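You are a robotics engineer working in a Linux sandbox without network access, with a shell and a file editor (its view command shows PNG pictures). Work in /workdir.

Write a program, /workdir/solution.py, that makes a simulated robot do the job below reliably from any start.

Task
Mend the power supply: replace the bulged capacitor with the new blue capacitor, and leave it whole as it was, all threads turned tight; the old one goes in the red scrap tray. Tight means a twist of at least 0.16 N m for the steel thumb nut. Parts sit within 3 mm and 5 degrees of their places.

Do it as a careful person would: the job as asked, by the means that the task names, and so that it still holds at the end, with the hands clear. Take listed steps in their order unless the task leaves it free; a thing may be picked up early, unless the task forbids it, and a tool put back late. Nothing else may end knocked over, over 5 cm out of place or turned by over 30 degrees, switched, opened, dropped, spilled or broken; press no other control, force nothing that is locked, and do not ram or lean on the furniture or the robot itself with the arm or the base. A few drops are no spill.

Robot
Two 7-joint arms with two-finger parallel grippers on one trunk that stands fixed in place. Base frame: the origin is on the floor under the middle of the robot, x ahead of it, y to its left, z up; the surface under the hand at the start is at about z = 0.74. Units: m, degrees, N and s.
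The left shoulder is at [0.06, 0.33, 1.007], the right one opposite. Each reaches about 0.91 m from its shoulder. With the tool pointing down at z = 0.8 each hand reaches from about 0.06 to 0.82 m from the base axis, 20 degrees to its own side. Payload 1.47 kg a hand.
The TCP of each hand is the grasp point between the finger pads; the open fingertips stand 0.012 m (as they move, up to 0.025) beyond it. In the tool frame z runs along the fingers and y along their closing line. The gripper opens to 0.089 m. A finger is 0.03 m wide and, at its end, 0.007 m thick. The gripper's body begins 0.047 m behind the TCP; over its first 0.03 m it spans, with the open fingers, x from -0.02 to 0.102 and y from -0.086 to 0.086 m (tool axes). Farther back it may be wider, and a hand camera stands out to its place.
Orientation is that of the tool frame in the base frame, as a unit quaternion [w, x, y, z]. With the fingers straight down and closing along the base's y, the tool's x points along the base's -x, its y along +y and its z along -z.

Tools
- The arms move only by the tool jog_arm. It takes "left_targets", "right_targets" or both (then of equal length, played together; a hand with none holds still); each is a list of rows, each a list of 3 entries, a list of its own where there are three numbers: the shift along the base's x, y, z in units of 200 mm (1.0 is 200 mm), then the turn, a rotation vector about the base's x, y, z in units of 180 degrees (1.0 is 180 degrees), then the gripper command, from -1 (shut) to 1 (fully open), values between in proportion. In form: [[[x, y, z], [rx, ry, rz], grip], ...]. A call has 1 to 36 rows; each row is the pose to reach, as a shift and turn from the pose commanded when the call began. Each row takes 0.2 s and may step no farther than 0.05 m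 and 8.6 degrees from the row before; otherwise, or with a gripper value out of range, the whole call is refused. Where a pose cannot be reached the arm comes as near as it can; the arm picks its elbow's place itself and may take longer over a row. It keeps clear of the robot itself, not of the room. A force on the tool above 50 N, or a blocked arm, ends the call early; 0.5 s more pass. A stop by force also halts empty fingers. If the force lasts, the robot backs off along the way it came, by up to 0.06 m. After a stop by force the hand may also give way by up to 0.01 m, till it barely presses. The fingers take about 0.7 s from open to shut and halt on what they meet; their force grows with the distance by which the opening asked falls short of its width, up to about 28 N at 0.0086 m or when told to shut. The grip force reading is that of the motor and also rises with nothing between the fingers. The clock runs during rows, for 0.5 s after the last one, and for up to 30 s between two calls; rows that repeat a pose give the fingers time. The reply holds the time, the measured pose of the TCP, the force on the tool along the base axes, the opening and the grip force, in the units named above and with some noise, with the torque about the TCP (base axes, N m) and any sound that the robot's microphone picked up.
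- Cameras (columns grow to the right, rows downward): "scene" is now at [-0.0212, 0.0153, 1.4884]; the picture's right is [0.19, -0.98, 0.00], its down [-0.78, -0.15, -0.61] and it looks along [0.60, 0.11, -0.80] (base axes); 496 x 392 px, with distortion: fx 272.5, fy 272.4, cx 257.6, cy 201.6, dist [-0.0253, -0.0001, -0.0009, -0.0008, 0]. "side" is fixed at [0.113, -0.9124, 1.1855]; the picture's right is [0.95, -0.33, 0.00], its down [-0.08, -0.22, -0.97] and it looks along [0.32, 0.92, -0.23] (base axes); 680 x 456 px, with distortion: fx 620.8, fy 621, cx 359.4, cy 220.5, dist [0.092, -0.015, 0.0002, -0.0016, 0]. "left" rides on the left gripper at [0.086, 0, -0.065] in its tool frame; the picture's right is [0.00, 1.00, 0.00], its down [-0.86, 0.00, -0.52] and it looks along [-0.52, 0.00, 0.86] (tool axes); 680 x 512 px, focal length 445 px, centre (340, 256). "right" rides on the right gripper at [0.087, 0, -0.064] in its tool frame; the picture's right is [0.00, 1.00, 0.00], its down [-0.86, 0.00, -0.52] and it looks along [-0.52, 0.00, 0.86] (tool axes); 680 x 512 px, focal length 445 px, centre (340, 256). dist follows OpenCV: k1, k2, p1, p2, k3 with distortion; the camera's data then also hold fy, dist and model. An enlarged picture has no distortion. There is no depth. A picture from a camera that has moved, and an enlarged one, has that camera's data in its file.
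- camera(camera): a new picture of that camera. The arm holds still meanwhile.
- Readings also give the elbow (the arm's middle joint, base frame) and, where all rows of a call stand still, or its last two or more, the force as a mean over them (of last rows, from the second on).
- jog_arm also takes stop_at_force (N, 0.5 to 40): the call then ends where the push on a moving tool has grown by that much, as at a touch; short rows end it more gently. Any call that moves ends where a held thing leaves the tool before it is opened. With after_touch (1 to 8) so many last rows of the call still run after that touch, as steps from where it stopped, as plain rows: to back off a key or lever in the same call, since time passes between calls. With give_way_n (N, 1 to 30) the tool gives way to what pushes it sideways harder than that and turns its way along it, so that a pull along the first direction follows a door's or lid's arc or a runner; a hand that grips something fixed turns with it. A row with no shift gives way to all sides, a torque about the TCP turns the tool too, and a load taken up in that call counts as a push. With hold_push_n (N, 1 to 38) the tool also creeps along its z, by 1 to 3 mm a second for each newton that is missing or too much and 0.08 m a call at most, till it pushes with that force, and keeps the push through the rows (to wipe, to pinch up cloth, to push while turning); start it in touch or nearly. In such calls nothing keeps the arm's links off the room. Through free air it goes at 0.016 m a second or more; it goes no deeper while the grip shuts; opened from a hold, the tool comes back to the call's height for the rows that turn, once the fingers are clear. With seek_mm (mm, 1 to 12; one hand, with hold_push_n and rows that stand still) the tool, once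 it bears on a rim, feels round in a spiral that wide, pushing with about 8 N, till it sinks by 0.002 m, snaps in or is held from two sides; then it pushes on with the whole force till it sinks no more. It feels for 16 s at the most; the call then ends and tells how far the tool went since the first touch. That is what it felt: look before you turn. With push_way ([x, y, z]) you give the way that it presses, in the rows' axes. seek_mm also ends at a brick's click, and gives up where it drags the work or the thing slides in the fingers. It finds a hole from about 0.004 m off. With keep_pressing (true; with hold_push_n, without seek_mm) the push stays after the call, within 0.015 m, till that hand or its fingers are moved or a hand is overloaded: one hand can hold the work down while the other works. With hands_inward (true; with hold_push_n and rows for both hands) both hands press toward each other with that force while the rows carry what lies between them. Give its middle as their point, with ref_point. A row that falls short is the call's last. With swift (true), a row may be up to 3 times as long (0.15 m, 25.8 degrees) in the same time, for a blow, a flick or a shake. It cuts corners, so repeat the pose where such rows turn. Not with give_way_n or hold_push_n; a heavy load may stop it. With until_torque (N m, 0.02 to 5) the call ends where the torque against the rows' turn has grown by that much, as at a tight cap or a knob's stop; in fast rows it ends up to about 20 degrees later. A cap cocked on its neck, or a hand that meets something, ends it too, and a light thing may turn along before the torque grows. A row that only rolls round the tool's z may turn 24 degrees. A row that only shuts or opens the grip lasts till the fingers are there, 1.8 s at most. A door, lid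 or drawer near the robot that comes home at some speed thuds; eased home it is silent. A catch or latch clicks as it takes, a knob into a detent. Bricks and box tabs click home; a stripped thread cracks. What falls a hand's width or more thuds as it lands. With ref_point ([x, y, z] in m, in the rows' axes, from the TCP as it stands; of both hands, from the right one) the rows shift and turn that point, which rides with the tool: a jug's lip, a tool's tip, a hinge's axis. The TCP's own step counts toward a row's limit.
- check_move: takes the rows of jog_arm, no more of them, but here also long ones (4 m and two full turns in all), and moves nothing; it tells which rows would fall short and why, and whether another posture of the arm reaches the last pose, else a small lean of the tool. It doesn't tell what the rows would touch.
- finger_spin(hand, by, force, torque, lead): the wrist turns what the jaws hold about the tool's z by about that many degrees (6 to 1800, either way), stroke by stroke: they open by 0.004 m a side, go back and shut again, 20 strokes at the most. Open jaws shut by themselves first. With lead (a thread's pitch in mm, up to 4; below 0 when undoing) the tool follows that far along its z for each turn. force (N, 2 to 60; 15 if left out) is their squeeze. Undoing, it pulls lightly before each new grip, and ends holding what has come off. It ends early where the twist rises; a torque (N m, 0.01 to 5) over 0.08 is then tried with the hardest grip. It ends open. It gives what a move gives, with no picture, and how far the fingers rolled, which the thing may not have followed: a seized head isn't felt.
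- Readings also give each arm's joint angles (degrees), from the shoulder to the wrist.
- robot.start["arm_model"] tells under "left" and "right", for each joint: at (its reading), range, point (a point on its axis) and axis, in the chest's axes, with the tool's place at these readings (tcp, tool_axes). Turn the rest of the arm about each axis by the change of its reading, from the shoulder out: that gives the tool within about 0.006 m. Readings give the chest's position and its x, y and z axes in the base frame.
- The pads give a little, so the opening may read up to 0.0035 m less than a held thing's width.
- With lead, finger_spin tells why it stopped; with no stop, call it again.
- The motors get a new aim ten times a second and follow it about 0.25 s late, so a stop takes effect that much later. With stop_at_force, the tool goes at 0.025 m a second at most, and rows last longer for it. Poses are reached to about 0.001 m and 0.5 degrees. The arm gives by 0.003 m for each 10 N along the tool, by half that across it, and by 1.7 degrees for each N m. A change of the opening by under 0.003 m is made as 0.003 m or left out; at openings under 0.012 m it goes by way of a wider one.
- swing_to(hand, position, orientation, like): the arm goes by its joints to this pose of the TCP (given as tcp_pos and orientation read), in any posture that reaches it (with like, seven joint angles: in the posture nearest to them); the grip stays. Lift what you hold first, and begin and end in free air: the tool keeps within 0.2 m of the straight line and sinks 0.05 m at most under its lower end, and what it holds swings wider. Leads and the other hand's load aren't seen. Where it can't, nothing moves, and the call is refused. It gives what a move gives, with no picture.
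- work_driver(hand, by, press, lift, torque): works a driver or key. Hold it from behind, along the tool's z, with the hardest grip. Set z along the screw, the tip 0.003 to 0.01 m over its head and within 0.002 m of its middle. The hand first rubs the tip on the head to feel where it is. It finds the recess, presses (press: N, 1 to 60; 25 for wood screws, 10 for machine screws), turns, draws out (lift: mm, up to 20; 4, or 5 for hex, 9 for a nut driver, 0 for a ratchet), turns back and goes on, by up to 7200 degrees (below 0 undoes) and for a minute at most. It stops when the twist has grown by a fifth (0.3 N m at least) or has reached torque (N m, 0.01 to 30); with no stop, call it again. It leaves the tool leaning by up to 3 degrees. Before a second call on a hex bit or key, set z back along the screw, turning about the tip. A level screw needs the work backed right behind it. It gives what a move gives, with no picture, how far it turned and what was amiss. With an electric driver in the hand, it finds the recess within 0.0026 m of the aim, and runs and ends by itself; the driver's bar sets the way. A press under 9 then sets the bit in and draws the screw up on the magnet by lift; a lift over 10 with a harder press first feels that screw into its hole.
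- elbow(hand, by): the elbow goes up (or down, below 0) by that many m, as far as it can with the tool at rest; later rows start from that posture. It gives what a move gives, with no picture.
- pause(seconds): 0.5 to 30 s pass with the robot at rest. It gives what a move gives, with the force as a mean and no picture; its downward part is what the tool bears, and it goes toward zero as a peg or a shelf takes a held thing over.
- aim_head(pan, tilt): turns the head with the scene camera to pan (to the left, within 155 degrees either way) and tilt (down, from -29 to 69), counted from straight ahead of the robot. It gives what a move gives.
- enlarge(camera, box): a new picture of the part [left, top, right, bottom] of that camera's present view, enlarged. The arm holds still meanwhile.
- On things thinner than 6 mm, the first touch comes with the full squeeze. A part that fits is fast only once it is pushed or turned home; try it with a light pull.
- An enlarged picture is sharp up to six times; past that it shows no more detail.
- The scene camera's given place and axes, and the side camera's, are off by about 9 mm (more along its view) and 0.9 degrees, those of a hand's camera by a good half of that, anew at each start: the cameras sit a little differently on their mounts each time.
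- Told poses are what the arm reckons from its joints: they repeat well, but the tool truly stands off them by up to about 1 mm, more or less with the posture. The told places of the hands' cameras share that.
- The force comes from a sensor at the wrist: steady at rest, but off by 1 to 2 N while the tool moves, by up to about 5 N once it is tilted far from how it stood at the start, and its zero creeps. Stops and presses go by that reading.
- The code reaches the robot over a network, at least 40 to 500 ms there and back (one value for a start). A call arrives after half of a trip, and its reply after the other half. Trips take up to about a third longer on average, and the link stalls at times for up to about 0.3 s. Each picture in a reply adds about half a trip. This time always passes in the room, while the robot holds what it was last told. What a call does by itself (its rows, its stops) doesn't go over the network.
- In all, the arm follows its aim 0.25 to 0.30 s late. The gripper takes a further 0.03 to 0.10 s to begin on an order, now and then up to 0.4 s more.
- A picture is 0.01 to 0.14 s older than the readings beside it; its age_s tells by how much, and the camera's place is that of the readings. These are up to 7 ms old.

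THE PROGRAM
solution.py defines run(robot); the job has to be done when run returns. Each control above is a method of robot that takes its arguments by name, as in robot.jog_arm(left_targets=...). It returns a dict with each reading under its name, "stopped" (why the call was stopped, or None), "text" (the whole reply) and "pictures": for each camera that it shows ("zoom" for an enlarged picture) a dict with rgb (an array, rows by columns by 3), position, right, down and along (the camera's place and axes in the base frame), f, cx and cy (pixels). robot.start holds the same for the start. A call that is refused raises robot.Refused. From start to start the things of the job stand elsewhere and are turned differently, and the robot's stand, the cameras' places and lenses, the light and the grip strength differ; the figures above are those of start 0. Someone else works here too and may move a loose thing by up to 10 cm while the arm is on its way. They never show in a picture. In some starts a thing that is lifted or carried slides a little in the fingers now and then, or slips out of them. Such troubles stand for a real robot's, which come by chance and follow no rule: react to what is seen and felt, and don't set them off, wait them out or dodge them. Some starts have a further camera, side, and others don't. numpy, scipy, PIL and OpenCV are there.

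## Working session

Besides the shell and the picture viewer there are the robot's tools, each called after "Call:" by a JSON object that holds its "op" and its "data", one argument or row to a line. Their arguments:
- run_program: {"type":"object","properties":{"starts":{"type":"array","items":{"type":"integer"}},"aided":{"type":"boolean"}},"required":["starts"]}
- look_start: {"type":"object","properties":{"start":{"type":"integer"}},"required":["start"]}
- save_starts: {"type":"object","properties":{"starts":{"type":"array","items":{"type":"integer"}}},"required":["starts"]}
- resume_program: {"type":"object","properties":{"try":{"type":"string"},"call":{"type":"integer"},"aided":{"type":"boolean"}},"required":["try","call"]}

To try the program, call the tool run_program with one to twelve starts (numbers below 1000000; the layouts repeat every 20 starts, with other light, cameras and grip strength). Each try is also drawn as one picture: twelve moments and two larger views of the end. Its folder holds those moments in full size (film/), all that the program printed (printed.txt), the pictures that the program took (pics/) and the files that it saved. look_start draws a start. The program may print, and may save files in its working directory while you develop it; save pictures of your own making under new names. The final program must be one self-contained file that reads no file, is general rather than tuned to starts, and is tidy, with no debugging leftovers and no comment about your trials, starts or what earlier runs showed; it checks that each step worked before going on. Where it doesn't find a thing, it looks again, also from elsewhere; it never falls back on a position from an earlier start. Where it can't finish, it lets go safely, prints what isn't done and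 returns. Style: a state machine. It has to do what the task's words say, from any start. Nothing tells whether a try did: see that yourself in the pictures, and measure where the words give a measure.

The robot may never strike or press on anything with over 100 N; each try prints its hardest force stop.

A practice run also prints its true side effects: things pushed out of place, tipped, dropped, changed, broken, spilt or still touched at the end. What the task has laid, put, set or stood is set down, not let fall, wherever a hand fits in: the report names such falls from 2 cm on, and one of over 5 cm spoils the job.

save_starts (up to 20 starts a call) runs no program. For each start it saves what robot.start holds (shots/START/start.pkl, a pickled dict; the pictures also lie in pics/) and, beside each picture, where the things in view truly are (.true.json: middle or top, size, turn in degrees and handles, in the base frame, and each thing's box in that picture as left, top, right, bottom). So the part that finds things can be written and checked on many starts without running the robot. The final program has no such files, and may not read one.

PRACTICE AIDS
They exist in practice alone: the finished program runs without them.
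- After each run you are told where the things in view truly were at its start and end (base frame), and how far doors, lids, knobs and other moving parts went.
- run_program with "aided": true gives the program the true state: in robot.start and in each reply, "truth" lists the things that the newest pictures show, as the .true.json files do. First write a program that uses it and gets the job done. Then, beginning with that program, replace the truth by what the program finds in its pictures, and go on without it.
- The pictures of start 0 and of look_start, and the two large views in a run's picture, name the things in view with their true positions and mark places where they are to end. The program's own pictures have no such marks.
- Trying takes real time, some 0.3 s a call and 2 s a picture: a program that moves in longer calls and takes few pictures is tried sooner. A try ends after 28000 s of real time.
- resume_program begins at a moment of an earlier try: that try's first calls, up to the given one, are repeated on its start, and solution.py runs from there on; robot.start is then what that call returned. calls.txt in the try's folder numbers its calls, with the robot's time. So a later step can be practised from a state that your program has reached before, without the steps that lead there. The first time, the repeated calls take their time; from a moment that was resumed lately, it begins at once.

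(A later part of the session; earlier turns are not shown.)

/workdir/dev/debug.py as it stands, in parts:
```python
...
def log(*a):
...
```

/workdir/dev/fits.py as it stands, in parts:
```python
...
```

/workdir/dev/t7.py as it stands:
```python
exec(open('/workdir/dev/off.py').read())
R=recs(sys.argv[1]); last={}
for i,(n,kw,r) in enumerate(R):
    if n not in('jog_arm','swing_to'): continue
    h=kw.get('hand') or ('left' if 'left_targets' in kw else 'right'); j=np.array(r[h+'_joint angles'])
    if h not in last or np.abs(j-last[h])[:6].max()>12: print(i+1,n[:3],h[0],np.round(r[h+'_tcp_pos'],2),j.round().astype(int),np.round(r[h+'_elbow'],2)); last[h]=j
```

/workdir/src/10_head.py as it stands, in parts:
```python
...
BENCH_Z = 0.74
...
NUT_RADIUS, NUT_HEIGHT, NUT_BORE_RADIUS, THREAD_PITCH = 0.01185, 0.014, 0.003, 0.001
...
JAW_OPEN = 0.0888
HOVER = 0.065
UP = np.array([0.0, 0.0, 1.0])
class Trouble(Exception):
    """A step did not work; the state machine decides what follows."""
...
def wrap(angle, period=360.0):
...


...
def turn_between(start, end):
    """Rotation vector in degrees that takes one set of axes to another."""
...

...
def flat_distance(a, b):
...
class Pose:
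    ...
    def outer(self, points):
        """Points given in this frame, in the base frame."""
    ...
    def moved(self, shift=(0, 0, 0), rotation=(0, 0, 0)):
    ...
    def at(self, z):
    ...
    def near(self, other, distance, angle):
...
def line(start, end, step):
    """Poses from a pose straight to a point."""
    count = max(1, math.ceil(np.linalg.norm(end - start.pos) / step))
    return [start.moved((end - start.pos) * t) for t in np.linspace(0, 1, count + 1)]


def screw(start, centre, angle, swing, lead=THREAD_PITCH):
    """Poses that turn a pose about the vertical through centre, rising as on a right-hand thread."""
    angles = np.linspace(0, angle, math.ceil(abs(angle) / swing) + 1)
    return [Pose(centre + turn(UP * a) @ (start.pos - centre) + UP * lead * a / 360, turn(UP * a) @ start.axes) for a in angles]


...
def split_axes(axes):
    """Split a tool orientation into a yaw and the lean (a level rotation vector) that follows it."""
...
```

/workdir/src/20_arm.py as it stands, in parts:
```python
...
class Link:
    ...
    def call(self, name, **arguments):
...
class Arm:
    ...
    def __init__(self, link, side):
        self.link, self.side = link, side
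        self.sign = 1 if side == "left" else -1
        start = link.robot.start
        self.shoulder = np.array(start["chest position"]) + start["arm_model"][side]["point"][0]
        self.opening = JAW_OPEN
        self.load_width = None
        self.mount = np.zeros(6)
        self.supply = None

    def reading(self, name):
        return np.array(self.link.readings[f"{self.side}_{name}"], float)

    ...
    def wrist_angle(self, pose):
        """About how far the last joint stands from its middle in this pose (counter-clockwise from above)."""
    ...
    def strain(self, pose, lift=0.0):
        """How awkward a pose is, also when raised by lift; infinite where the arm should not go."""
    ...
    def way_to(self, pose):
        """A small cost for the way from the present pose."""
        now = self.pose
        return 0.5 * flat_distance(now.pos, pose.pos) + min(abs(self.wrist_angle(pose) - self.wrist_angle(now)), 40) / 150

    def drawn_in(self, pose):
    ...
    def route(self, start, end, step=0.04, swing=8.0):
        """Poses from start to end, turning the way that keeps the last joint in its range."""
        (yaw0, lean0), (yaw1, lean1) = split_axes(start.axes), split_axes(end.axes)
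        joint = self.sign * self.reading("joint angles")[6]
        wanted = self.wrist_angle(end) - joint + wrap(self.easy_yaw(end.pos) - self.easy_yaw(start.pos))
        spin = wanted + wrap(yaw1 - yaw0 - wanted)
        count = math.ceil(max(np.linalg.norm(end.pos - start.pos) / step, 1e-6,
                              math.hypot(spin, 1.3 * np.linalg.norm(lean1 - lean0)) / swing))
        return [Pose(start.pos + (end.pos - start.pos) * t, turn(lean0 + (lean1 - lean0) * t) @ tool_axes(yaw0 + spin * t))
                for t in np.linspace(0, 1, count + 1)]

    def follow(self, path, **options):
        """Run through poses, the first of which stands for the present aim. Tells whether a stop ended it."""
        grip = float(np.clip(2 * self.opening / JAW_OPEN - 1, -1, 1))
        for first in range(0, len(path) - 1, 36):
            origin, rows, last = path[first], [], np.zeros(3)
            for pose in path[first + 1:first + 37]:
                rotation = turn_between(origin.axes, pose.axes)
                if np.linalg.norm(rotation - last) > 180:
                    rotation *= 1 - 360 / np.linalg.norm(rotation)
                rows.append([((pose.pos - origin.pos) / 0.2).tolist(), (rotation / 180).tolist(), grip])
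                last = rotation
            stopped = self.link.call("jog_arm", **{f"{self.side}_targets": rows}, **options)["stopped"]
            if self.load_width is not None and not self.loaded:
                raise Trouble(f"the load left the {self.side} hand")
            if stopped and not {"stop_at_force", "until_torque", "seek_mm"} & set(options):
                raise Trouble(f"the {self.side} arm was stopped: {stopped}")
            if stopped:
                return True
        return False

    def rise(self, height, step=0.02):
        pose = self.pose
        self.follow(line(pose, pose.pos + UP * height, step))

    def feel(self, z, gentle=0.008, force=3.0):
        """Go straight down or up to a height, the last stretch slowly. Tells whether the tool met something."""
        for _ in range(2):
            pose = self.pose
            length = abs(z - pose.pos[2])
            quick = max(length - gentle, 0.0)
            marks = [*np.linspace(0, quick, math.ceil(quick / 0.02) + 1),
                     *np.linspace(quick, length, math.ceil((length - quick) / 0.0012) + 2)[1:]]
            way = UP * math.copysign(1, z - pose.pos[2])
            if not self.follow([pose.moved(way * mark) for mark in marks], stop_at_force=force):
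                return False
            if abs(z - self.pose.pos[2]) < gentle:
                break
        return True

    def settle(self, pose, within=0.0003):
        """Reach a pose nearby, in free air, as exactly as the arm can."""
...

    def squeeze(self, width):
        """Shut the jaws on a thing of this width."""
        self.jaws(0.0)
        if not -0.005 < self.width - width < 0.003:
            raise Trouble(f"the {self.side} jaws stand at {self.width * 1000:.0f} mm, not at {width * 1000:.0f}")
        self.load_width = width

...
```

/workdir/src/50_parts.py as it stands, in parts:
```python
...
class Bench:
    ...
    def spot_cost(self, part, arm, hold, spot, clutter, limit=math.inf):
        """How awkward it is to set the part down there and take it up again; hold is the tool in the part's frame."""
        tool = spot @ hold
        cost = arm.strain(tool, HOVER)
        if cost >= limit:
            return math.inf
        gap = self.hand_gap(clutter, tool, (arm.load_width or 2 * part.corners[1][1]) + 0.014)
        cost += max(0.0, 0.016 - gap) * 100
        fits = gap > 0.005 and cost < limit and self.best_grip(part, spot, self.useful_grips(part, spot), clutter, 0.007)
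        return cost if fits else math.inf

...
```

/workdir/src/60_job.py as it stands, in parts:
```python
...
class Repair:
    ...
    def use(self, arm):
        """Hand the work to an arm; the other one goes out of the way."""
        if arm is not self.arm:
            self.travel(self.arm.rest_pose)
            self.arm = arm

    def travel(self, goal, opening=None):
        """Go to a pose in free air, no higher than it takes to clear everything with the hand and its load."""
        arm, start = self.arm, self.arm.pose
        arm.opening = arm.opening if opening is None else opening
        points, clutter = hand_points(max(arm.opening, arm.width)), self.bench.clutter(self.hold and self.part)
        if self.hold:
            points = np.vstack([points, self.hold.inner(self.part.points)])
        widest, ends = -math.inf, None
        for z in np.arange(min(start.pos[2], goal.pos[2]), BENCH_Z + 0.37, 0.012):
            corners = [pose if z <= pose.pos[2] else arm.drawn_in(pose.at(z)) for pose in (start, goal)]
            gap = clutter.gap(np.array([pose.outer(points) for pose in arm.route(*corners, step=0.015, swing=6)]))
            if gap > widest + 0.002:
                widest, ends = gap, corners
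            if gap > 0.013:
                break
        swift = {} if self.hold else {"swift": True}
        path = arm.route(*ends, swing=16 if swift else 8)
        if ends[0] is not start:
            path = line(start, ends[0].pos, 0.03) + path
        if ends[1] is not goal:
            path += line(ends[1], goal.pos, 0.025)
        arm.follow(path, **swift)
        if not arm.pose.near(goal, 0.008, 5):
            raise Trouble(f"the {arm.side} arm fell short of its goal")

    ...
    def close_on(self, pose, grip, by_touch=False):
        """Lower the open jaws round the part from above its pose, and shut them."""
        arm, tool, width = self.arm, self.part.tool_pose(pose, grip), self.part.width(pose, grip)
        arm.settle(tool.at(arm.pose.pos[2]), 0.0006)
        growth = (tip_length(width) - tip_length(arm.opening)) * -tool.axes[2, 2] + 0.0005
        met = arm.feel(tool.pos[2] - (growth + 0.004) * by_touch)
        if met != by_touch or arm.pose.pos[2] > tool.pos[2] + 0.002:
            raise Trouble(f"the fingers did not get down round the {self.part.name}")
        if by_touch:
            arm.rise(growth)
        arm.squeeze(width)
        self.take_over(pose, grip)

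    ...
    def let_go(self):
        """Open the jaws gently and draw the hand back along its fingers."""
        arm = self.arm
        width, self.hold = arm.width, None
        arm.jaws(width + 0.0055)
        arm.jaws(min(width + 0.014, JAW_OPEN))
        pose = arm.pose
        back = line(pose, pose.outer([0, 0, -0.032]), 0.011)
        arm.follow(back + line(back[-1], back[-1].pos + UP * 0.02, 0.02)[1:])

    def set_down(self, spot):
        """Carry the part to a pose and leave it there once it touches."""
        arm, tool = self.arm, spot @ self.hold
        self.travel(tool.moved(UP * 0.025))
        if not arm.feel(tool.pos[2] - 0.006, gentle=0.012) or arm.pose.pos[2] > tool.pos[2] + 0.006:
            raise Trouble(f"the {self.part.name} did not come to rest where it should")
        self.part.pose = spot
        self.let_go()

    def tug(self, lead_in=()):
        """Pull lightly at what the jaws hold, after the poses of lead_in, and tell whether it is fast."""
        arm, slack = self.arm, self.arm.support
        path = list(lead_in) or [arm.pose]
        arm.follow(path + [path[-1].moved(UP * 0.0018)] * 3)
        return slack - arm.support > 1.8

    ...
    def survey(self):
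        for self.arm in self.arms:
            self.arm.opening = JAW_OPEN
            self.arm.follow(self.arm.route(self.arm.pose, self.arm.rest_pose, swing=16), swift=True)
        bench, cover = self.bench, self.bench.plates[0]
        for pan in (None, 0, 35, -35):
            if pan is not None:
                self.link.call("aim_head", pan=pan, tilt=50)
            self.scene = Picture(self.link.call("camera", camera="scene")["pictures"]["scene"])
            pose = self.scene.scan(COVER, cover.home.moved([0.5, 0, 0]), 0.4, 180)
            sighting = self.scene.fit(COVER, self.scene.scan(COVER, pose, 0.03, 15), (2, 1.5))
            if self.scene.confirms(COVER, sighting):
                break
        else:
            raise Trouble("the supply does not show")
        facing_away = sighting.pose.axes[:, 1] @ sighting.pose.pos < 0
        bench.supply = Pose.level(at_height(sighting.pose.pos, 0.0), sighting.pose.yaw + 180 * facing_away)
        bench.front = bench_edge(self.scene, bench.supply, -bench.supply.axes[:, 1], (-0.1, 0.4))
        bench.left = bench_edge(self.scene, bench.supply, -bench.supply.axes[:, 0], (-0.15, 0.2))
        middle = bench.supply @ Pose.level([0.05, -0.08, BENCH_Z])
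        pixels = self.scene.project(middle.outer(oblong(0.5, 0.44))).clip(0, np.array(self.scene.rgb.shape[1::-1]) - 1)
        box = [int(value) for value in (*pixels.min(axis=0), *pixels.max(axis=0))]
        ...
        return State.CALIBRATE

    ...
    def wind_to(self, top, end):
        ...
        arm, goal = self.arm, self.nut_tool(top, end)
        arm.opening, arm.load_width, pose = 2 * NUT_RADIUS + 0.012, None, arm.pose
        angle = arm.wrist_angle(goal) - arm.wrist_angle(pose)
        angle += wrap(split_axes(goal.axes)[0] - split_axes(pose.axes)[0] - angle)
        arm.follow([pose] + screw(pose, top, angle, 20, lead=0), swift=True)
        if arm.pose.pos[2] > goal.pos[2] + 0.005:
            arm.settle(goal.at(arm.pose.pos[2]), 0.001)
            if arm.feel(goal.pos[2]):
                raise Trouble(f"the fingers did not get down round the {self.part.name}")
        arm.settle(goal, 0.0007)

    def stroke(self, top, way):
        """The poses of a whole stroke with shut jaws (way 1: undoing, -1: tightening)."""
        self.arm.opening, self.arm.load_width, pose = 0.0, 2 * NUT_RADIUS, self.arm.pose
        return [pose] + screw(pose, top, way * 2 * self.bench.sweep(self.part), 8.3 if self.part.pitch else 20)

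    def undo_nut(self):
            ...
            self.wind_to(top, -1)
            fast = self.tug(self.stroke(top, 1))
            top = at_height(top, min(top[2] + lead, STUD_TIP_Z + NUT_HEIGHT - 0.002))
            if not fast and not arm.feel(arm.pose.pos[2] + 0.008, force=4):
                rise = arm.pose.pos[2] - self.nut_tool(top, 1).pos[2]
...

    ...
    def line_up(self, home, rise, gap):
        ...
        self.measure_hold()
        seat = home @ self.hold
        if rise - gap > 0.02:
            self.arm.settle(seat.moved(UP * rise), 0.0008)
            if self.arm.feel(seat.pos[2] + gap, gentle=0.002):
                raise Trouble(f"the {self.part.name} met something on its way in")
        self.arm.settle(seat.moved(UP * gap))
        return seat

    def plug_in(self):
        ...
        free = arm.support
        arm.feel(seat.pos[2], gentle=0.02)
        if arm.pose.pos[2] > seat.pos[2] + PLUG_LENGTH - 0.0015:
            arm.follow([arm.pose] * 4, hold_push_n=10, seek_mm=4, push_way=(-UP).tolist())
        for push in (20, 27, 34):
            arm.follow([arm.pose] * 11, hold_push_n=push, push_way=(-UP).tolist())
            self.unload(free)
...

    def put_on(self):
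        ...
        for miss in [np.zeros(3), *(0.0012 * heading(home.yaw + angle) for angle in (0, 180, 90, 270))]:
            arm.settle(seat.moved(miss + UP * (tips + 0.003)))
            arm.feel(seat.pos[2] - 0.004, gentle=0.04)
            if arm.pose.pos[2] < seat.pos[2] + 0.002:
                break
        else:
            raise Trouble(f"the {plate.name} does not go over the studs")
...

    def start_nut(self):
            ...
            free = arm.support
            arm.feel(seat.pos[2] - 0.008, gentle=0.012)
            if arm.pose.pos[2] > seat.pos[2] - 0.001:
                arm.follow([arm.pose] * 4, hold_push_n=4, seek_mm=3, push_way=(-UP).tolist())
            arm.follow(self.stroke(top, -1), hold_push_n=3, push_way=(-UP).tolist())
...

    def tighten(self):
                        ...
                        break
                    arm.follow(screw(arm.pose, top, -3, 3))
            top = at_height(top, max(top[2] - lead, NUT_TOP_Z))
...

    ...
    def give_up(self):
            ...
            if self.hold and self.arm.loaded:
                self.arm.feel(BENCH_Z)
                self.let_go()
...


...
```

```bash
cd /workdir
python3 - <<'E'
p='src/20_arm.py'; s=open(p).read()
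s=s.replace("""        self.supply = None

    def reading""","""        self.supply = None
        self.aim, self.samples = self.pose, 1.0

    def reading""")
s=s.replace("""        return 0.5 * flat_distance(now.pos, pose.pos) + min(abs(self.wrist_angle(pose) - self.wrist_angle(now)), 40) / 150
""","""        swing = abs(self.wrist_angle(pose) - self.wrist_angle(now))
        return 0.5 * flat_distance(now.pos, pose.pos) + min(swing, 40) / 150 + swing / 1000
""")
a=s.index("    def follow(self"); b=s.index("    def squeeze(")
s=s[:a]+'''    def follow(self, path, **options):
        """Go from the present aim through poses. Tells whether a stop that was asked for ended the way."""
        grip = float(np.clip(2 * self.opening / JAW_OPEN - 1, -1, 1))
        for first in range(0, len(path), 36):
            origin, rows, last = self.aim, [], np.zeros(3)
            for pose in path[first:first + 36]:
                rotation = turn_between(origin.axes, pose.axes)
                if np.linalg.norm(rotation - last) > 180:
                    rotation *= 1 - 360 / np.linalg.norm(rotation)
                rows.append([((pose.pos - origin.pos) / 0.2).tolist(), (rotation / 180).tolist(), grip])
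                last = rotation
            stopped = self.link.call("jog_arm", **{f"{self.side}_targets": rows}, **options)["stopped"]
            self.reckon(pose, bool(stopped) or "hold_push_n" in options)
            if self.load_width is not None and not self.loaded:
                raise Trouble(f"the load left the {self.side} hand")
            if stopped and not {"stop_at_force", "until_torque", "seek_mm"} & set(options):
                raise Trouble(f"the {self.side} arm was stopped: {stopped}")
            if stopped:
                return True
        return False

    def reckon(self, aim, cut_short):
        """Keep track of the pose that the arm aims at. Every move ends a little off it, so readings are averaged."""
        pose = self.pose
        if cut_short or not pose.near(aim, 0.0035, 1.5):
            aim, self.samples = pose, 0.5
        elif aim is not self.aim and np.linalg.norm(self.reading("force")) < 2.5:
            self.samples = min(self.samples + 1, 5)
            aim = aim.moved((pose.pos - aim.pos) / self.samples, turn_between(aim.axes, pose.axes) / self.samples)
        self.aim = aim

    def rise(self, height, step=0.02):
        self.follow(line(self.aim, self.aim.pos + UP * height, step))

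    def feel(self, goal, gentle=0.008, force=3.0):
        """Line up with a pose and go straight down or up to it, the last stretch slowly. Tells whether it met something."""
        for _ in range(2):
            start = goal.at(self.aim.pos[2])
            way = goal.pos - start.pos
            turning_point = start.moved(way * max(0.0, 1 - gentle / max(np.linalg.norm(way), 1e-6)))
            path = self.route(self.aim, start, step=0.02) + line(start, turning_point.pos, 0.02) + line(turning_point, goal.pos, 0.0012)
            if not self.follow(path, stop_at_force=force):
                return False
            if abs(goal.pos[2] - self.pose.pos[2]) < gentle + 0.001:
                break
        return True

    def press(self, force, rows=4, **options):
        """Push straight down with a force."""
        self.follow([self.aim] * rows, hold_push_n=force, push_way=(-UP).tolist(), **options)

    def raise_elbow(self):
        """Bring the elbow back over the line from shoulder to wrist, where the joints have most room."""
        if abs(self.reading("joint angles")[2]) > 15:
            self.link.call("elbow", hand=self.side, by=0.2)
            self.reckon(self.pose, True)

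    def jaws(self, opening):
        self.opening, self.load_width = opening, None
        self.follow([self.aim])

'''+s[b:]
s=s.replace('''        """Poses from start to end, turning the way''','''        """Poses after start up to end, turning the way''')
s=s.replace("""                for t in np.linspace(0, 1, count + 1)]

    def follow""","""                for t in np.linspace(0, 1, count + 1)[1:]]

    def follow""")
open(p,'w').write(s)

p='src/10_head.py'; s=open(p).read()
s=s.replace('''    """Poses from a pose straight to a point."""
    count = max(1, math.ceil(np.linalg.norm(end - start.pos) / step))
    return [start.moved((end - start.pos) * t) for t in np.linspace(0, 1, count + 1)]''','''    """Poses after start, straight to a point."""
    count = math.ceil(np.linalg.norm(end - start.pos) / step)
    return [start.moved((end - start.pos) * t) for t in np.linspace(0, 1, count + 1)[1:]]''')
s=s.replace('''    """Poses that turn a pose about the vertical through centre, rising as on a right-hand thread."""''','''    """Poses from start round the vertical through centre, rising as on a right-hand thread."""''')
open(p,'w').write(s)

p='src/50_parts.py'; s=open(p).read()
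s=s.replace("""        cost = arm.strain(tool, HOVER)
        if cost >= limit:""","""        cost = arm.strain(tool, HOVER) + (arm.way_to(tool) / 2 if arm.loaded else 0.0)
        if cost >= limit:""")
open(p,'w').write(s)

p='src/60_job.py'; s=open(p).read()
def rep(a,b):
    global s
    assert s.count(a)==1,(a,s.count(a)); s=s.replace(a,b)
rep("""            self.travel(self.arm.rest_pose)
            self.arm = arm
""","""            self.rest()
            self.arm = arm

    def rest(self):
        self.travel(self.arm.rest_pose)
        self.arm.raise_elbow()
""")
rep("arm, start = self.arm, self.arm.pose","arm, start = self.arm, self.arm.aim")
rep("""        path = arm.route(*ends, swing=16 if swift else 8)
        if ends[0] is not start:
            path = line(start, ends[0].pos, 0.03) + path
        if ends[1] is not goal:
            path += line(ends[1], goal.pos, 0.025)
        arm.follow(path, **swift)
""","""        arm.follow(line(start, ends[0].pos, 0.03) + arm.route(*ends, swing=16 if swift else 8) + line(ends[1], goal.pos, 0.025), **swift)
""")
rep("""        arm.settle(tool.at(arm.pose.pos[2]), 0.0006)
""","")
rep("met = arm.feel(tool.pos[2] - (growth + 0.004) * by_touch)","met = arm.feel(tool.moved(-UP * (growth + 0.004) * by_touch))")
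rep("""        pose = arm.pose
        back = line(pose, pose.outer([0, 0, -0.032]), 0.011)
        arm.follow(back + line(back[-1], back[-1].pos + UP * 0.02, 0.02)[1:])""","""        back = line(arm.aim, arm.aim.outer([0, 0, -0.032]), 0.011)
        arm.follow(back + [back[-1].moved(UP * 0.02)])""")
rep("arm.feel(tool.pos[2] - 0.006, gentle=0.012)","arm.feel(tool.moved(-UP * 0.006), gentle=0.012)")
rep("""        path = list(lead_in) or [arm.pose]
        arm.follow(path + [path[-1].moved(UP * 0.0018)] * 3)""","""        path = [arm.aim, *lead_in]
        arm.follow(path + [path[-1].moved(UP * 0.002)] * 3)""")
rep("""            self.arm.follow(self.arm.route(self.arm.pose, self.arm.rest_pose, swing=16), swift=True)
""","""            self.arm.follow(self.arm.route(self.arm.aim, self.arm.rest_pose, swing=16), swift=True)
            self.arm.raise_elbow()
""")
rep("""        arm.opening, arm.load_width, pose = 2 * NUT_RADIUS + 0.012, None, arm.pose
        angle = arm.wrist_angle(goal) - arm.wrist_angle(pose)
        angle += wrap(split_axes(goal.axes)[0] - split_axes(pose.axes)[0] - angle)
        arm.follow([pose] + screw(pose, top, angle, 20, lead=0), swift=True)
        if arm.pose.pos[2] > goal.pos[2] + 0.005:
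            arm.settle(goal.at(arm.pose.pos[2]), 0.001)
            if arm.feel(goal.pos[2]):
                raise Trouble(f"the fingers did not get down round the {self.part.name}")
        arm.settle(goal, 0.0007)
""","""        arm.opening, arm.load_width, aim = 2 * NUT_RADIUS + 0.012, None, arm.aim
        angle = arm.wrist_angle(goal) - arm.wrist_angle(aim)
        angle += wrap(split_axes(goal.axes)[0] - split_axes(aim.axes)[0] - angle)
        above = aim.pos[2] > goal.pos[2] + 0.005
        arm.follow([aim] + screw(goal.at(aim.pos[2]) if above else goal, top, -angle, 20, lead=0)[::-1], swift=True)
        if above and arm.feel(goal):
            raise Trouble(f"the fingers did not get down round the {self.part.name}")
""")
rep("""        self.arm.opening, self.arm.load_width, pose = 0.0, 2 * NUT_RADIUS, self.arm.pose
        return [pose] + screw(pose, top, way""","""        self.arm.opening, self.arm.load_width = 0.0, 2 * NUT_RADIUS
        return screw(self.arm.aim, top, way""")
rep("self.tug(self.stroke(top, 1))","self.tug(self.stroke(top, 1)[1:])")
rep("arm.feel(arm.pose.pos[2] + 0.008, force=4)","arm.feel(arm.aim.moved(UP * 0.008), force=4)")
rep("""        seat = home @ self.hold
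        if rise - gap > 0.02:
            self.arm.settle(seat.moved(UP * rise), 0.0008)
            if self.arm.feel(seat.pos[2] + gap, gentle=0.002):
                raise Trouble(f"the {self.part.name} met something on its way in")
        self.arm.settle(seat.moved(UP * gap))
        return seat
""","""        seat = home @ self.hold
        if self.arm.feel(seat.moved(UP * gap), gentle=0.002):
            raise Trouble(f"the {self.part.name} met something on its way in")
        return seat
""")
rep("""        arm.feel(seat.pos[2], gentle=0.02)
""","""        arm.feel(seat, gentle=0.02)
""")
rep("arm.follow([arm.pose] * 4, hold_push_n=10, seek_mm=4, push_way=(-UP).tolist())","arm.press(10, seek_mm=4)")
rep("arm.follow([arm.pose] * 11, hold_push_n=push, push_way=(-UP).tolist())","arm.press(push, rows=10)")
rep("""            arm.settle(seat.moved(miss + UP * (tips + 0.003)))
            arm.feel(seat.pos[2] - 0.004, gentle=0.04)
            if arm.pose.pos[2] < seat.pos[2] + 0.002:
                break
""","""            arm.feel(seat.moved(miss - UP * 0.004), gentle=0.04)
            if arm.pose.pos[2] < seat.pos[2] + 0.002:
                break
            arm.rise(seat.pos[2] + tips + 0.003 - arm.aim.pos[2])
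""")
rep("arm.feel(seat.pos[2] - 0.008, gentle=0.012)","arm.feel(seat.moved(-UP * 0.008), gentle=0.012)")
rep("arm.follow([arm.pose] * 4, hold_push_n=4, seek_mm=3, push_way=(-UP).tolist())","arm.press(4, seek_mm=3)")
rep("arm.follow(screw(arm.pose, top, -3, 3))","arm.follow(screw(arm.aim, top, -3, 3)[1:])")
rep("self.arm.feel(BENCH_Z)","self.arm.feel(self.arm.aim.at(BENCH_Z))")
open(p,'w').write(s)
E
grep -n "settle" src/[0-9]*.py; dev/build.sh dev; ls runs/015_start1/snap
```

```text
112.pkl
159.pkl
29.pkl
44.pkl
56.pkl
```

Call:
{"op": "run_program", "data": {
  "starts": [1],
  "aided": true
}}

```text
start 1: the program ran to its end; ended at 601 s after 274 calls; force stops 0; side effects: none; picture: runs/016_start1/film.png
truly, at the start (base frame, m): green capacitor cover middle [0.545, 0.065, 0.821], turned -90.0 degrees; blue capacitor middle [0.623, -0.18, 0.753], turned -31.0 degrees; steel thumb nut middle [0.545, 0.147, 0.858], turned -90.0 degrees; steel thumb nut middle [0.545, -0.017, 0.858], turned -90.0 degrees; red scrap tray top [0.358, 0.073, 0.744], turned -57.0 degrees; red scrap tray middle [0.358, 0.073, 0.754], turned -57.0 degrees; power supply chassis middle [0.59, 0.065, 0.8], turned -90.0 degrees; small plywood block middle [0.55, -0.14, 0.749], turned -90.0 degrees
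truly, at the end (base frame, m): aluminium clamp bar middle [0.329, -0.119, 0.743], turned -75.0 degrees; red insulating strip middle [0.379, 0.219, 0.742], turned 0.0 degrees; green capacitor cover middle [0.441, -0.106, 0.77], turned -90.0 degrees; blue capacitor middle [0.545, 0.112, 0.811], turned -90.0 degrees; blue capacitor middle [0.391, -0.244, 0.767], turned -131.0 degrees; blue capacitor middle [0.544, 0.02, 0.811], turned -90.0 degrees; steel thumb nut middle [0.429, 0.131, 0.747], turned -81.0 degrees; steel thumb nut middle [0.617, -0.206, 0.747], turned -118.0 degrees; bulged capacitor middle [0.366, -0.057, 0.767], turned 15.0 degrees; red scrap tray top [0.358, 0.073, 0.744], turned -57.0 degrees
155 scrap_old: the scrap tray is not where it was
243 search: the bulged capacitor is nowhere to be seen
260 fetch: no hand can get at the bulged capacitor
263 fetch: no hand can get at the bulged capacitor
266 fetch: no hand can get at the bulged capacitor
269 fetch: no hand can get at the bulged capacitor
272 fetch: no hand can get at the bulged capacitor
274 Not done: the new capacitor is not in its place; the cover is not in its place; the insulating strip is not in its place; the clamp bar is not in its place; the left thumb nut is not in its place; the right thumb nut is not in its place; the left thumb nut is not known to be tight; the right thumb nut is not known to be tight; the bulged capacitor is not in the scrap tray
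```

```bash
cd /workdir && cat > dev/lg.sh <<'E'
#!/bin/bash
# lg.sh RUN FROM TO : log lines between two call numbers, shortened
awk -v a=$2 -v b=${3:-99999} '{ if ($1 ~ /^[0-9]+$/) n=$1; if (n>=a && n<=b) print }' /workdir/runs/$1*/log.txt | sed -e "s/{'swift': True}/sw/; s/{'stop_at_force': [0-9.]*}/saf/; s/STOP stopped in row/STOP/; s/ (\(left\|right\) hand).*//; s/ J4=[0-9]*//; s/  */ /g; s/{'camera': \(.*\)}/\1/" | cut -c1-${W:-190}
E
chmod +x dev/lg.sh; dev/lg.sh 016 57 68;  dev/lg.sh 016 118 175
```

```text
 57 elbow {'hand': 'right', 'by': 0.2}
 58 t=107.1 l n=11 d=[ 216.2 -292.6 -168. ] r=43.0 sw p=[0.5463 0.1476 0.9091] y=159.3 l=[-0. -0.1] F=[0.0, 0.0, -0.5] Tz=-0.01 w=0.036 g=0.0 J7=-1 
 59 camera 'left'
 fit NUT pic59 [0.5459 0.1469 0.8653] yaw=-89.97 sup=0.77 seen=1.00 ok=True
 fit NUT pic59 [0.5456 0.1469 0.865 ] yaw=-89.97 sup=0.77 seen=1.00 ok=True
 60 t=110.6 l n=9 d=[-0.5 -0.4 0. ] r=130.0 sw p=[0.5459 0.1478 0.9081] y=29.3 l=[ 0.3 -0.1] F=[-0.1, -0.2, -0.1] Tz=0.0 w=0.0356 g=0.1 J7=-128 
 61 t=113.8 l n=10 d=[ -0.1 -0.3 -30.5] r=0.1 saf p=[0.5462 0.147 0.8778] y=29.3 l=[ 0.3 -0.1] F=[-0.2, 0.1, -0.1] Tz=0.0 w=0.0356 g=0.1 J7=-129 
 62 t=118.0 l n=17 d=[-0.2 -0.2 2.7] r=260.0 p=[0.5454 0.1463 0.8781] y=-70.7 l=[-0. 0.2] F=[-2.8, -0.5, -4.6] Tz=0.04 w=0.0241 g=27.8 J7=124 
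 63 t=122.7 l n=15 d=[ 0. 0.2 -1.9] r=260.0 sw p=[0.5459 0.1466 0.8786] y=29.1 l=[ 0. -0.1] F=[0.2, -0.5, 0.1] Tz=0.01 w=0.0356 g=0.1 J7=-129 
 64 t=126.9 l n=17 d=[-0.1 0. 2.7] r=260.0 p=[0.5453 0.1468 0.8792] y=-70.8 l=[-0.1 0.1] F=[-2.9, -0.2, -3.9] Tz=0.03 w=0.0237 g=28.2 J7=124 
 65 t=131.2 l n=15 d=[ 0.1 0. -2. ] r=259.9 sw p=[0.546 0.1462 0.8794] y=29.0 l=[ 0.1 -0.1] F=[-0.8, 0.0, -0.5] Tz=0.01 w=0.0356 g=0.0 J7=-128 
 66 t=135.8 l n=17 d=[-0.2 0.1 2.7] r=260.0 p=[0.5453 0.1469 0.8798] y=-70.6 l=[-0.1 -0.1] F=[-2.7, -0.4, -4.4] Tz=0.01 w=0.0237 g=27.5 J7=124 
 67 t=140.2 l n=15 d=[ 0.2 0. -2. ] r=259.9 sw p=[0.5457 0.1467 0.88 ] y=29.2 l=[ 0. -0.1] F=[0.0, 0.2, 0.0] Tz=0.01 w=0.0352 g=0.1 J7=-128 
 68 t=144.4 l n=17 d=[-0.1 0. 2.7] r=260.0 p=[0.5453 0.1471 0.8807] y=-70.6 l=[-0.1 0.1] F=[-2.8, -0.7, -4.0] Tz=0.02 w=0.0241 g=27.9 J7=124 
 118 t=318.4 l n=12 d=[ 215.8 -383.5 -176.3] r=112.3 sw p=[0.5453 0.0572 0.9017] y=90.2 l=[-0. 0.2] F=[-0.2, -0.6, -0.2] Tz=0.01 w=0.0705 g=0.1 J7=-60 
 119 camera 'left'
 fit COVER pic119 [0.5456 0.0653 0.851 ] yaw=-90.25 sup=0.89 seen=0.74 ok=True
 120 t=323.4 l n=11 d=[ 0.1 0.3 -50.7] r=0.4 saf p=[0.5457 0.0571 0.85 ] y=89.6 l=[0. 0.2] F=[0.0, -0.8, 0.1] Tz=0.0 w=0.0705 g=0.1 J7=-60 
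 121 t=325.0 l n=1 d=[0. 0. 0.] r=0.0 p=[0.5455 0.057 0.8502] y=89.6 l=[0.1 0.1] F=[0.0, -0.7, -0.3] Tz=0.03 w=0.056 g=27.4 J7=-60 
 122 t=327.6 l n=10 d=[ 0. 0. 77.] r=0.0 p=[0.5451 0.0571 0.9273] y=89.6 l=[ 0. -0.] F=[-0.1, -0.3, -1.9] Tz=0.01 w=0.056 g=27.6 J7=-60 
== park cover (call 122, t=328)
 123 t=330.7 l n=12 d=[-103.7 -171.9 -103.2] r=0.2 p=[ 0.4424 -0.1152 0.8243] y=89.6 l=[-0.2 0. ] F=[-0.1, -0.4, -1.4] Tz=0.01 w=0.056 g=27.9 J7=-38 
 124 t=334.0 l n=13 d=[ -0.1 0.1 -31. ] r=0.1 saf p=[ 0.4416 -0.115 0.7997] y=90.2 l=[-0.1 0.1] F=[0.6, -0.5, -0.8] Tz=0.01 w=0.056 g=28.3 J7=-37 STOP 11
 125 t=335.0 l n=1 d=[0. 0. 0.] r=0.0 p=[ 0.4416 -0.1149 0.7997] y=90.2 l=[-0.1 0.1] F=[0.0, -0.5, -0.4] Tz=0.0 w=0.0616 g=0.0 J7=-37 
 126 t=336.2 l n=1 d=[0. 0. 0.] r=0.0 p=[ 0.4416 -0.1149 0.7997] y=90.2 l=[-0.1 0.1] F=[0.0, -0.5, -0.4] Tz=0.0 w=0.0705 g=0.2 J7=-37 
 127 t=337.7 l n=4 d=[ 0. 0. 52.] r=0.0 p=[ 0.4417 -0.1148 0.851 ] y=90.2 l=[-0.1 0.1] F=[0.2, -0.6, -0.6] Tz=0.0 w=0.0705 g=0.0 J7=-38 
== lift_off insulating strip (call 127, t=338)
 128 t=339.9 l n=8 d=[104. 171.5 66.3] r=0.2 sw p=[0.5449 0.0559 0.9175] y=89.8 l=[0.2 0.1] F=[0.3, -0.7, -0.4] Tz=0.01 w=0.0616 g=0.1 J7=-60 
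 129 camera 'left'
 fit STRIP pic129 [0.5459 0.0653 0.848 ] yaw=-90.39 sup=0.92 seen=0.89 ok=True
 130 t=344.2 l n=11 d=[ 0.5 0.9 -50. ] r=0.4 saf p=[0.5457 0.0573 0.8678] y=89.4 l=[ 0.3 -0. ] F=[0.2, -0.8, 0.2] Tz=0.01 w=0.0616 g=0.0 J7=-60 
 131 t=345.8 l n=1 d=[0. 0. 0.] r=0.0 p=[0.5451 0.0571 0.8678] y=89.4 l=[ 0.2 -0.1] F=[-2.5, -0.8, 0.2] Tz=0.03 w=0.0472 g=28.5 J7=-60 
 132 t=347.6 l n=6 d=[ 0. 0. 24.] r=0.0 p=[0.5463 0.0581 0.8918] y=89.4 l=[ 0.1 -0.1] F=[0.0, -0.7, -0.7] Tz=-0.01 w=0.0472 g=28.2 J7=-60 
== park insulating strip (call 132, t=348)
 133 t=351.9 l n=18 d=[-158.7 161.1 -102.9] r=90.3 p=[0.3875 0.2187 0.7891] y=179.7 l=[0. 0.1] F=[0.1, -0.5, -0.8] Tz=0.0 w=0.0472 g=28.4 J7=19 
 134 t=355.0 l n=13 d=[ -0. -0. -31.1] r=0.0 saf p=[0.3874 0.2189 0.7639] y=179.7 l=[0. 0.3] F=[0.1, -0.8, 0.0] Tz=0.0 w=0.0472 g=27.8 J7=18 STOP 10
 135 t=356.1 l n=1 d=[0. 0. 0.] r=0.0 p=[0.3874 0.2189 0.7639] y=179.7 l=[0. 0.3] F=[-0.1, -0.8, -0.3] Tz=0.0 w=0.0532 g=0.0 J7=18 
 136 t=357.1 l n=1 d=[0. 0. 0.] r=0.0 p=[0.3874 0.2189 0.7639] y=179.7 l=[0. 0.3] F=[-0.1, -0.8, -0.1] Tz=0.0 w=0.0612 g=0.1 J7=18 
 137 t=358.6 l n=4 d=[ 0.2 -0. 52. ] r=0.0 p=[0.3881 0.219 0.8157] y=179.7 l=[0. 0.2] F=[0.2, -1.0, 0.0] Tz=0.0 w=0.0612 g=0.0 J7=19 
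== lift_off clamp bar (call 137, t=359)
 138 t=361.8 l n=9 d=[ 157.7 -162.3 97.6] r=89.6 sw p=[0.5454 0.0567 0.9133] y=90.2 l=[0.2 0. ] F=[0.2, -0.3, -0.2] Tz=0.0 w=0.042 g=0.0 J7=-59 
 139 camera 'left'
 fit BAR pic139 [0.5456 0.0658 0.844 ] yaw=-90.36 sup=0.93 seen=0.92 ok=True
 140 t=366.8 l n=11 d=[ 0. 1.1 -50. ] r=0.4 saf p=[0.5453 0.058 0.8638] y=89.7 l=[-0.3 0. ] F=[0.0, -0.6, 0.1] Tz=0.0 w=0.042 g=0.0 J7=-60 
 141 t=368.0 l n=1 d=[0. 0. 0.] r=0.0 p=[0.5453 0.0574 0.8639] y=89.7 l=[-0.3 0. ] F=[-1.4, -0.3, -0.1] Tz=-0.01 w=0.0279 g=27.8 J7=-60 
 142 t=370.0 l n=7 d=[ 0. 0. 30.] r=0.0 p=[0.5449 0.0574 0.8933] y=89.7 l=[-0.3 0. ] F=[0.0, -0.7, -1.1] Tz=-0.01 w=0.0279 g=28.1 J7=-60 
== park clamp bar (call 142, t=370)
 143 t=373.7 l n=14 d=[-213.9 -184.9 -102.6] r=15.4 p=[ 0.3317 -0.1276 0.7905] y=105.0 l=[-0. -0.3] F=[0.0, -0.7, -0.8] Tz=0.0 w=0.0279 g=28.3 J7=-11 
 144 t=376.9 l n=13 d=[ -0. 0.1 -30.9] r=0.1 saf p=[ 0.3315 -0.1271 0.766 ] y=105.0 l=[-0.3 -0.2] F=[0.0, -0.9, 0.2] Tz=0.02 w=0.0279 g=28.0 J7=-10 STOP 10
 145 t=377.9 l n=1 d=[0. 0. 0.] r=0.0 p=[ 0.3315 -0.1272 0.766 ] y=105.0 l=[-0.2 -0.3] F=[0.0, -1.0, 0.0] Tz=0.0 w=0.0331 g=0.0 J7=-10 
 146 t=378.9 l n=1 d=[0. 0. 0.] r=0.0 p=[ 0.3315 -0.1272 0.766 ] y=105.0 l=[-0.2 -0.3] F=[0.0, -0.9, 0.0] Tz=0.0 w=0.0424 g=0.1 J7=-10 
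 147 t=380.4 l n=4 d=[-0.1 0.2 52. ] r=0.0 p=[ 0.3309 -0.1271 0.8182] y=105.0 l=[-0.3 -0.2] F=[0.4, -0.6, 0.0] Tz=-0.01 w=0.042 g=0.1 J7=-11 
== pull_old bulged capacitor (call 147, t=380)
 148 t=383.2 l n=10 d=[214.6 196.7 94.9] r=14.9 sw p=[0.5457 0.0702 0.9129] y=90.4 l=[-0.1 -0.1] F=[0.1, -0.4, 0.0] Tz=0.0 w=0.0888 g=0.1 J7=-60 
 149 camera 'left'
 150 t=384.8 l n=1 d=[ -0. -5.2 -25. ] r=0.2 sw p=[0.5454 0.0646 0.8881] y=89.9 l=[0.2 0.2] F=[-0.3, -0.3, -0.4] Tz=-0.01 w=0.0416 g=0.1 J7=-60 
 151 t=388.7 l n=11 d=[ 0.1 0. -50.1] r=0.1 saf p=[0.5462 0.0645 0.8377] y=89.9 l=[0.2 0.2] F=[-0.4, -0.7, 0.1] Tz=-0.01 w=0.0416 g=0.0 J7=-60 
 152 t=389.9 l n=1 d=[0. 0. 0.] r=0.0 p=[0.5456 0.0642 0.8378] y=89.8 l=[0. 0.2] F=[-1.7, -0.8, 0.5] Tz=0.01 w=0.0272 g=27.9 J7=-60 
 153 t=393.2 l n=13 d=[ 0. 0. 25.] r=0.0 p=[0.5459 0.0645 0.8629] y=89.8 l=[0. 0.2] F=[-0.3, -0.8, -0.4] Tz=0.0 w=0.0268 g=27.9 J7=-60 heard: pop
== scrap_old bulged capacitor (call 153, t=393)
 154 t=396.1 l n=11 d=[-189.8 7.3 14.9] r=10.2 p=[0.356 0.0718 0.8771] y=79.9 l=[ 0. -0.] F=[-0.6, -0.4, -0.2] Tz=0.01 w=0.0268 g=27.8 J7=-61 
 155 camera 'left'
 fit TRAY pic155 [0.3576 0.0726 0.768 ] yaw=-56.81 sup=0.56 seen=0.93 ok=False
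 fit TRAY pic155 [0.3576 0.0726 0.768 ] yaw=-56.81 sup=0.57 seen=0.93 ok=False
PRINT scrap_old: the scrap tray is not where it was
== recover bulged capacitor (call 155, t=396)
 156 t=398.2 l n=2 d=[ 0. 0. 20.] r=0.0 p=[0.3561 0.0718 0.8978] y=80.0 l=[ 0. -0.] F=[-0.1, -0.7, -0.3] Tz=0.0 w=0.0268 g=28.0 J7=-61 
== park bulged capacitor (call 156, t=398)
 157 t=402.5 l n=15 d=[ 11.2 -128.2 -78.9] r=115.0 p=[ 0.3675 -0.0566 0.8182] y=-165.2 l=[-0.4 0.1] F=[0.2, -0.4, -0.3] Tz=0.0 w=0.0268 g=28.4 J7=69 
 158 t=405.6 l n=13 d=[ -0.1 0.1 -30.9] r=0.0 saf p=[ 0.3675 -0.0564 0.7943] y=-165.3 l=[0.1 0. ] F=[-0.1, -0.5, 0.5] Tz=0.01 w=0.0268 g=27.6 J7=70 STOP 9
 159 t=406.6 l n=1 d=[0. 0. 0.] r=0.0 p=[ 0.3675 -0.0564 0.7943] y=-165.3 l=[0.1 0. ] F=[-0.3, -0.4, 0.3] Tz=0.0 w=0.0328 g=0.0 J7=70 
 160 t=407.6 l n=1 d=[0. 0. 0.] r=0.0 p=[ 0.3675 -0.0564 0.7943] y=-165.3 l=[0.1 0. ] F=[-0.2, -0.3, 0.4] Tz=0.01 w=0.0408 g=0.2 J7=70 
 161 t=409.1 l n=4 d=[ 0. -0.1 52. ] r=0.0 p=[ 0.3677 -0.0559 0.8465] y=-165.3 l=[ 0. -0.] F=[0.0, -0.3, -0.4] Tz=0.0 w=0.0408 g=0.2 J7=69 
== fetch bulged capacitor (call 161, t=409)
 162 t=410.0 l n=1 d=[-0.9 -0.3 12.5] r=9.7 sw p=[ 0.3664 -0.0566 0.8588] y=-174.8 l=[ 0. -0.1] F=[-0.1, -0.7, -0.3] Tz=-0.01 w=0.0404 g=0.0 J7=59 
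 163 camera 'left'
 fit OLD_CAP pic163 [ 0.3692 -0.0571 0.794 ] yaw=-74.97 sup=0.52 seen=1.00 ok=False
 fit LYING_OLD_CAP pic163 [ 0.3934 -0.0568 0.7535] yaw=93.24 sup=0.38 seen=1.00 ok=False
 fit OLD_CAP pic163 [ 0.3692 -0.0571 0.794 ] yaw=-74.97 sup=0.52 seen=1.00 ok=False
 fit LYING_OLD_CAP pic163 [ 0.3805 -0.0563 0.7535] yaw=97.71 sup=0.39 seen=1.00 ok=False
== search bulged capacitor (call 163, t=410)
 164 t=413.1 l n=3 d=[ 0.1 0.1 101.1] r=3.3 sw p=[ 0.366 -0.0559 0.9602] y=-171.5 l=[-0. 0.1] F=[-0.6, -0.7, -0.5] Tz=-0.01 w=0.0888 g=0.0 J7=61 
 165 camera 'left'
 fit OLD_CAP pic165 [ 0.3931 -0.0559 0.794 ] yaw=-74.97 sup=0.47 seen=1.00 ok=False
 fit LYING_OLD_CAP pic165 [ 0.405 -0.0558 0.7535] yaw=93.70 sup=0.58 seen=1.00 ok=False
 166 t=416.1 l n=5 d=[170.2 -0.1 -0.1] r=12.5 sw p=[ 0.5367 -0.0564 0.9595] y=-159.0 l=[-0.3 -0.1] F=[-0.4, -0.5, -0.3] Tz=0.01 w=0.0888 g=0.1 J7=62 
 167 camera 'left'
 fit OLD_CAP pic167 [ 0.5548 -0.1191 0.794 ] yaw=-74.97 sup=0.25 seen=1.00 ok=False
 fit LYING_OLD_CAP pic167 [ 0.5283 -0.11 0.7535] yaw=-179.87 sup=0.48 seen=1.00 ok=False
 168 t=419.2 l n=5 d=[-85. 147.2 0.1] r=7.6 sw p=[0.4513 0.0906 0.9595] y=-151.3 l=[ 0.1 -0.2] F=[-0.2, -0.6, 0.1] Tz=0.0 w=0.0888 g=0.0 J7=60 
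 169 camera 'left'
 fit OLD_CAP pic169 [0.3413 0.205 0.794 ] yaw=-74.97 sup=0.25 seen=1.00 ok=False
 fit LYING_OLD_CAP pic169 [0.3121 0.1933 0.7535] yaw=-0.18 sup=0.40 seen=1.00 ok=False
 170 t=422.4 l n=5 d=[-169.9 0. 0.1] r=15.8 sw p=[0.2815 0.0907 0.9603] y=-167.3 l=[-0.2 -0. ] F=[-0.1, -0.7, 0.0] Tz=-0.01 w=0.0888 g=0.1 J7=56 
 171 camera 'left'
 fit OLD_CAP pic171 [0.3117 0.2047 0.794 ] yaw=-74.97 sup=0.29 seen=1.00 ok=False
 fit LYING_OLD_CAP pic171 [0.3016 0.2319 0.7535] yaw=-179.79 sup=0.42 seen=1.00 ok=False
 172 t=427.2 l n=10 d=[ 48.3 349.4 117. ] r=9.4 sw p=[0.33 0.4388 1.0768] y=-157.9 l=[-0.1 -0. ] F=[-0.1, -0.5, -0.2] Tz=0.01 w=0.0888 g=0.1 J7=20 
 173 elbow {'hand': 'left', 'by': 0.2}
 174 t=430.7 r n=7 d=[ -47.9 235.5 -116.6] r=51.8 sw p=[ 0.282 -0.2037 0.9595] y=-150.2 l=[-0. 0.1] F=[-0.5, -0.5, 0.5] Tz=0.01 w=0.0888 g=0.0 J7=-29 
 175 camera 'right'
 fit OLD_CAP pic175 [ 0.2382 -0.0502 0.794 ] yaw=-74.97 sup=0.45 seen=1.00 ok=False
 fit LYING_OLD_CAP pic175 [ 0.1157 -0.3407 0.7535] yaw=136.29 sup=0.45 seen=1.00 ok=False
```

```bash
cd /workdir && python3 dev/fits.py runs/016_start1 $(grep " camera" runs/016_start1/log.txt | awk '$1>=128 && $1<=170 {print $1}')
```

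```text
(no output)
```

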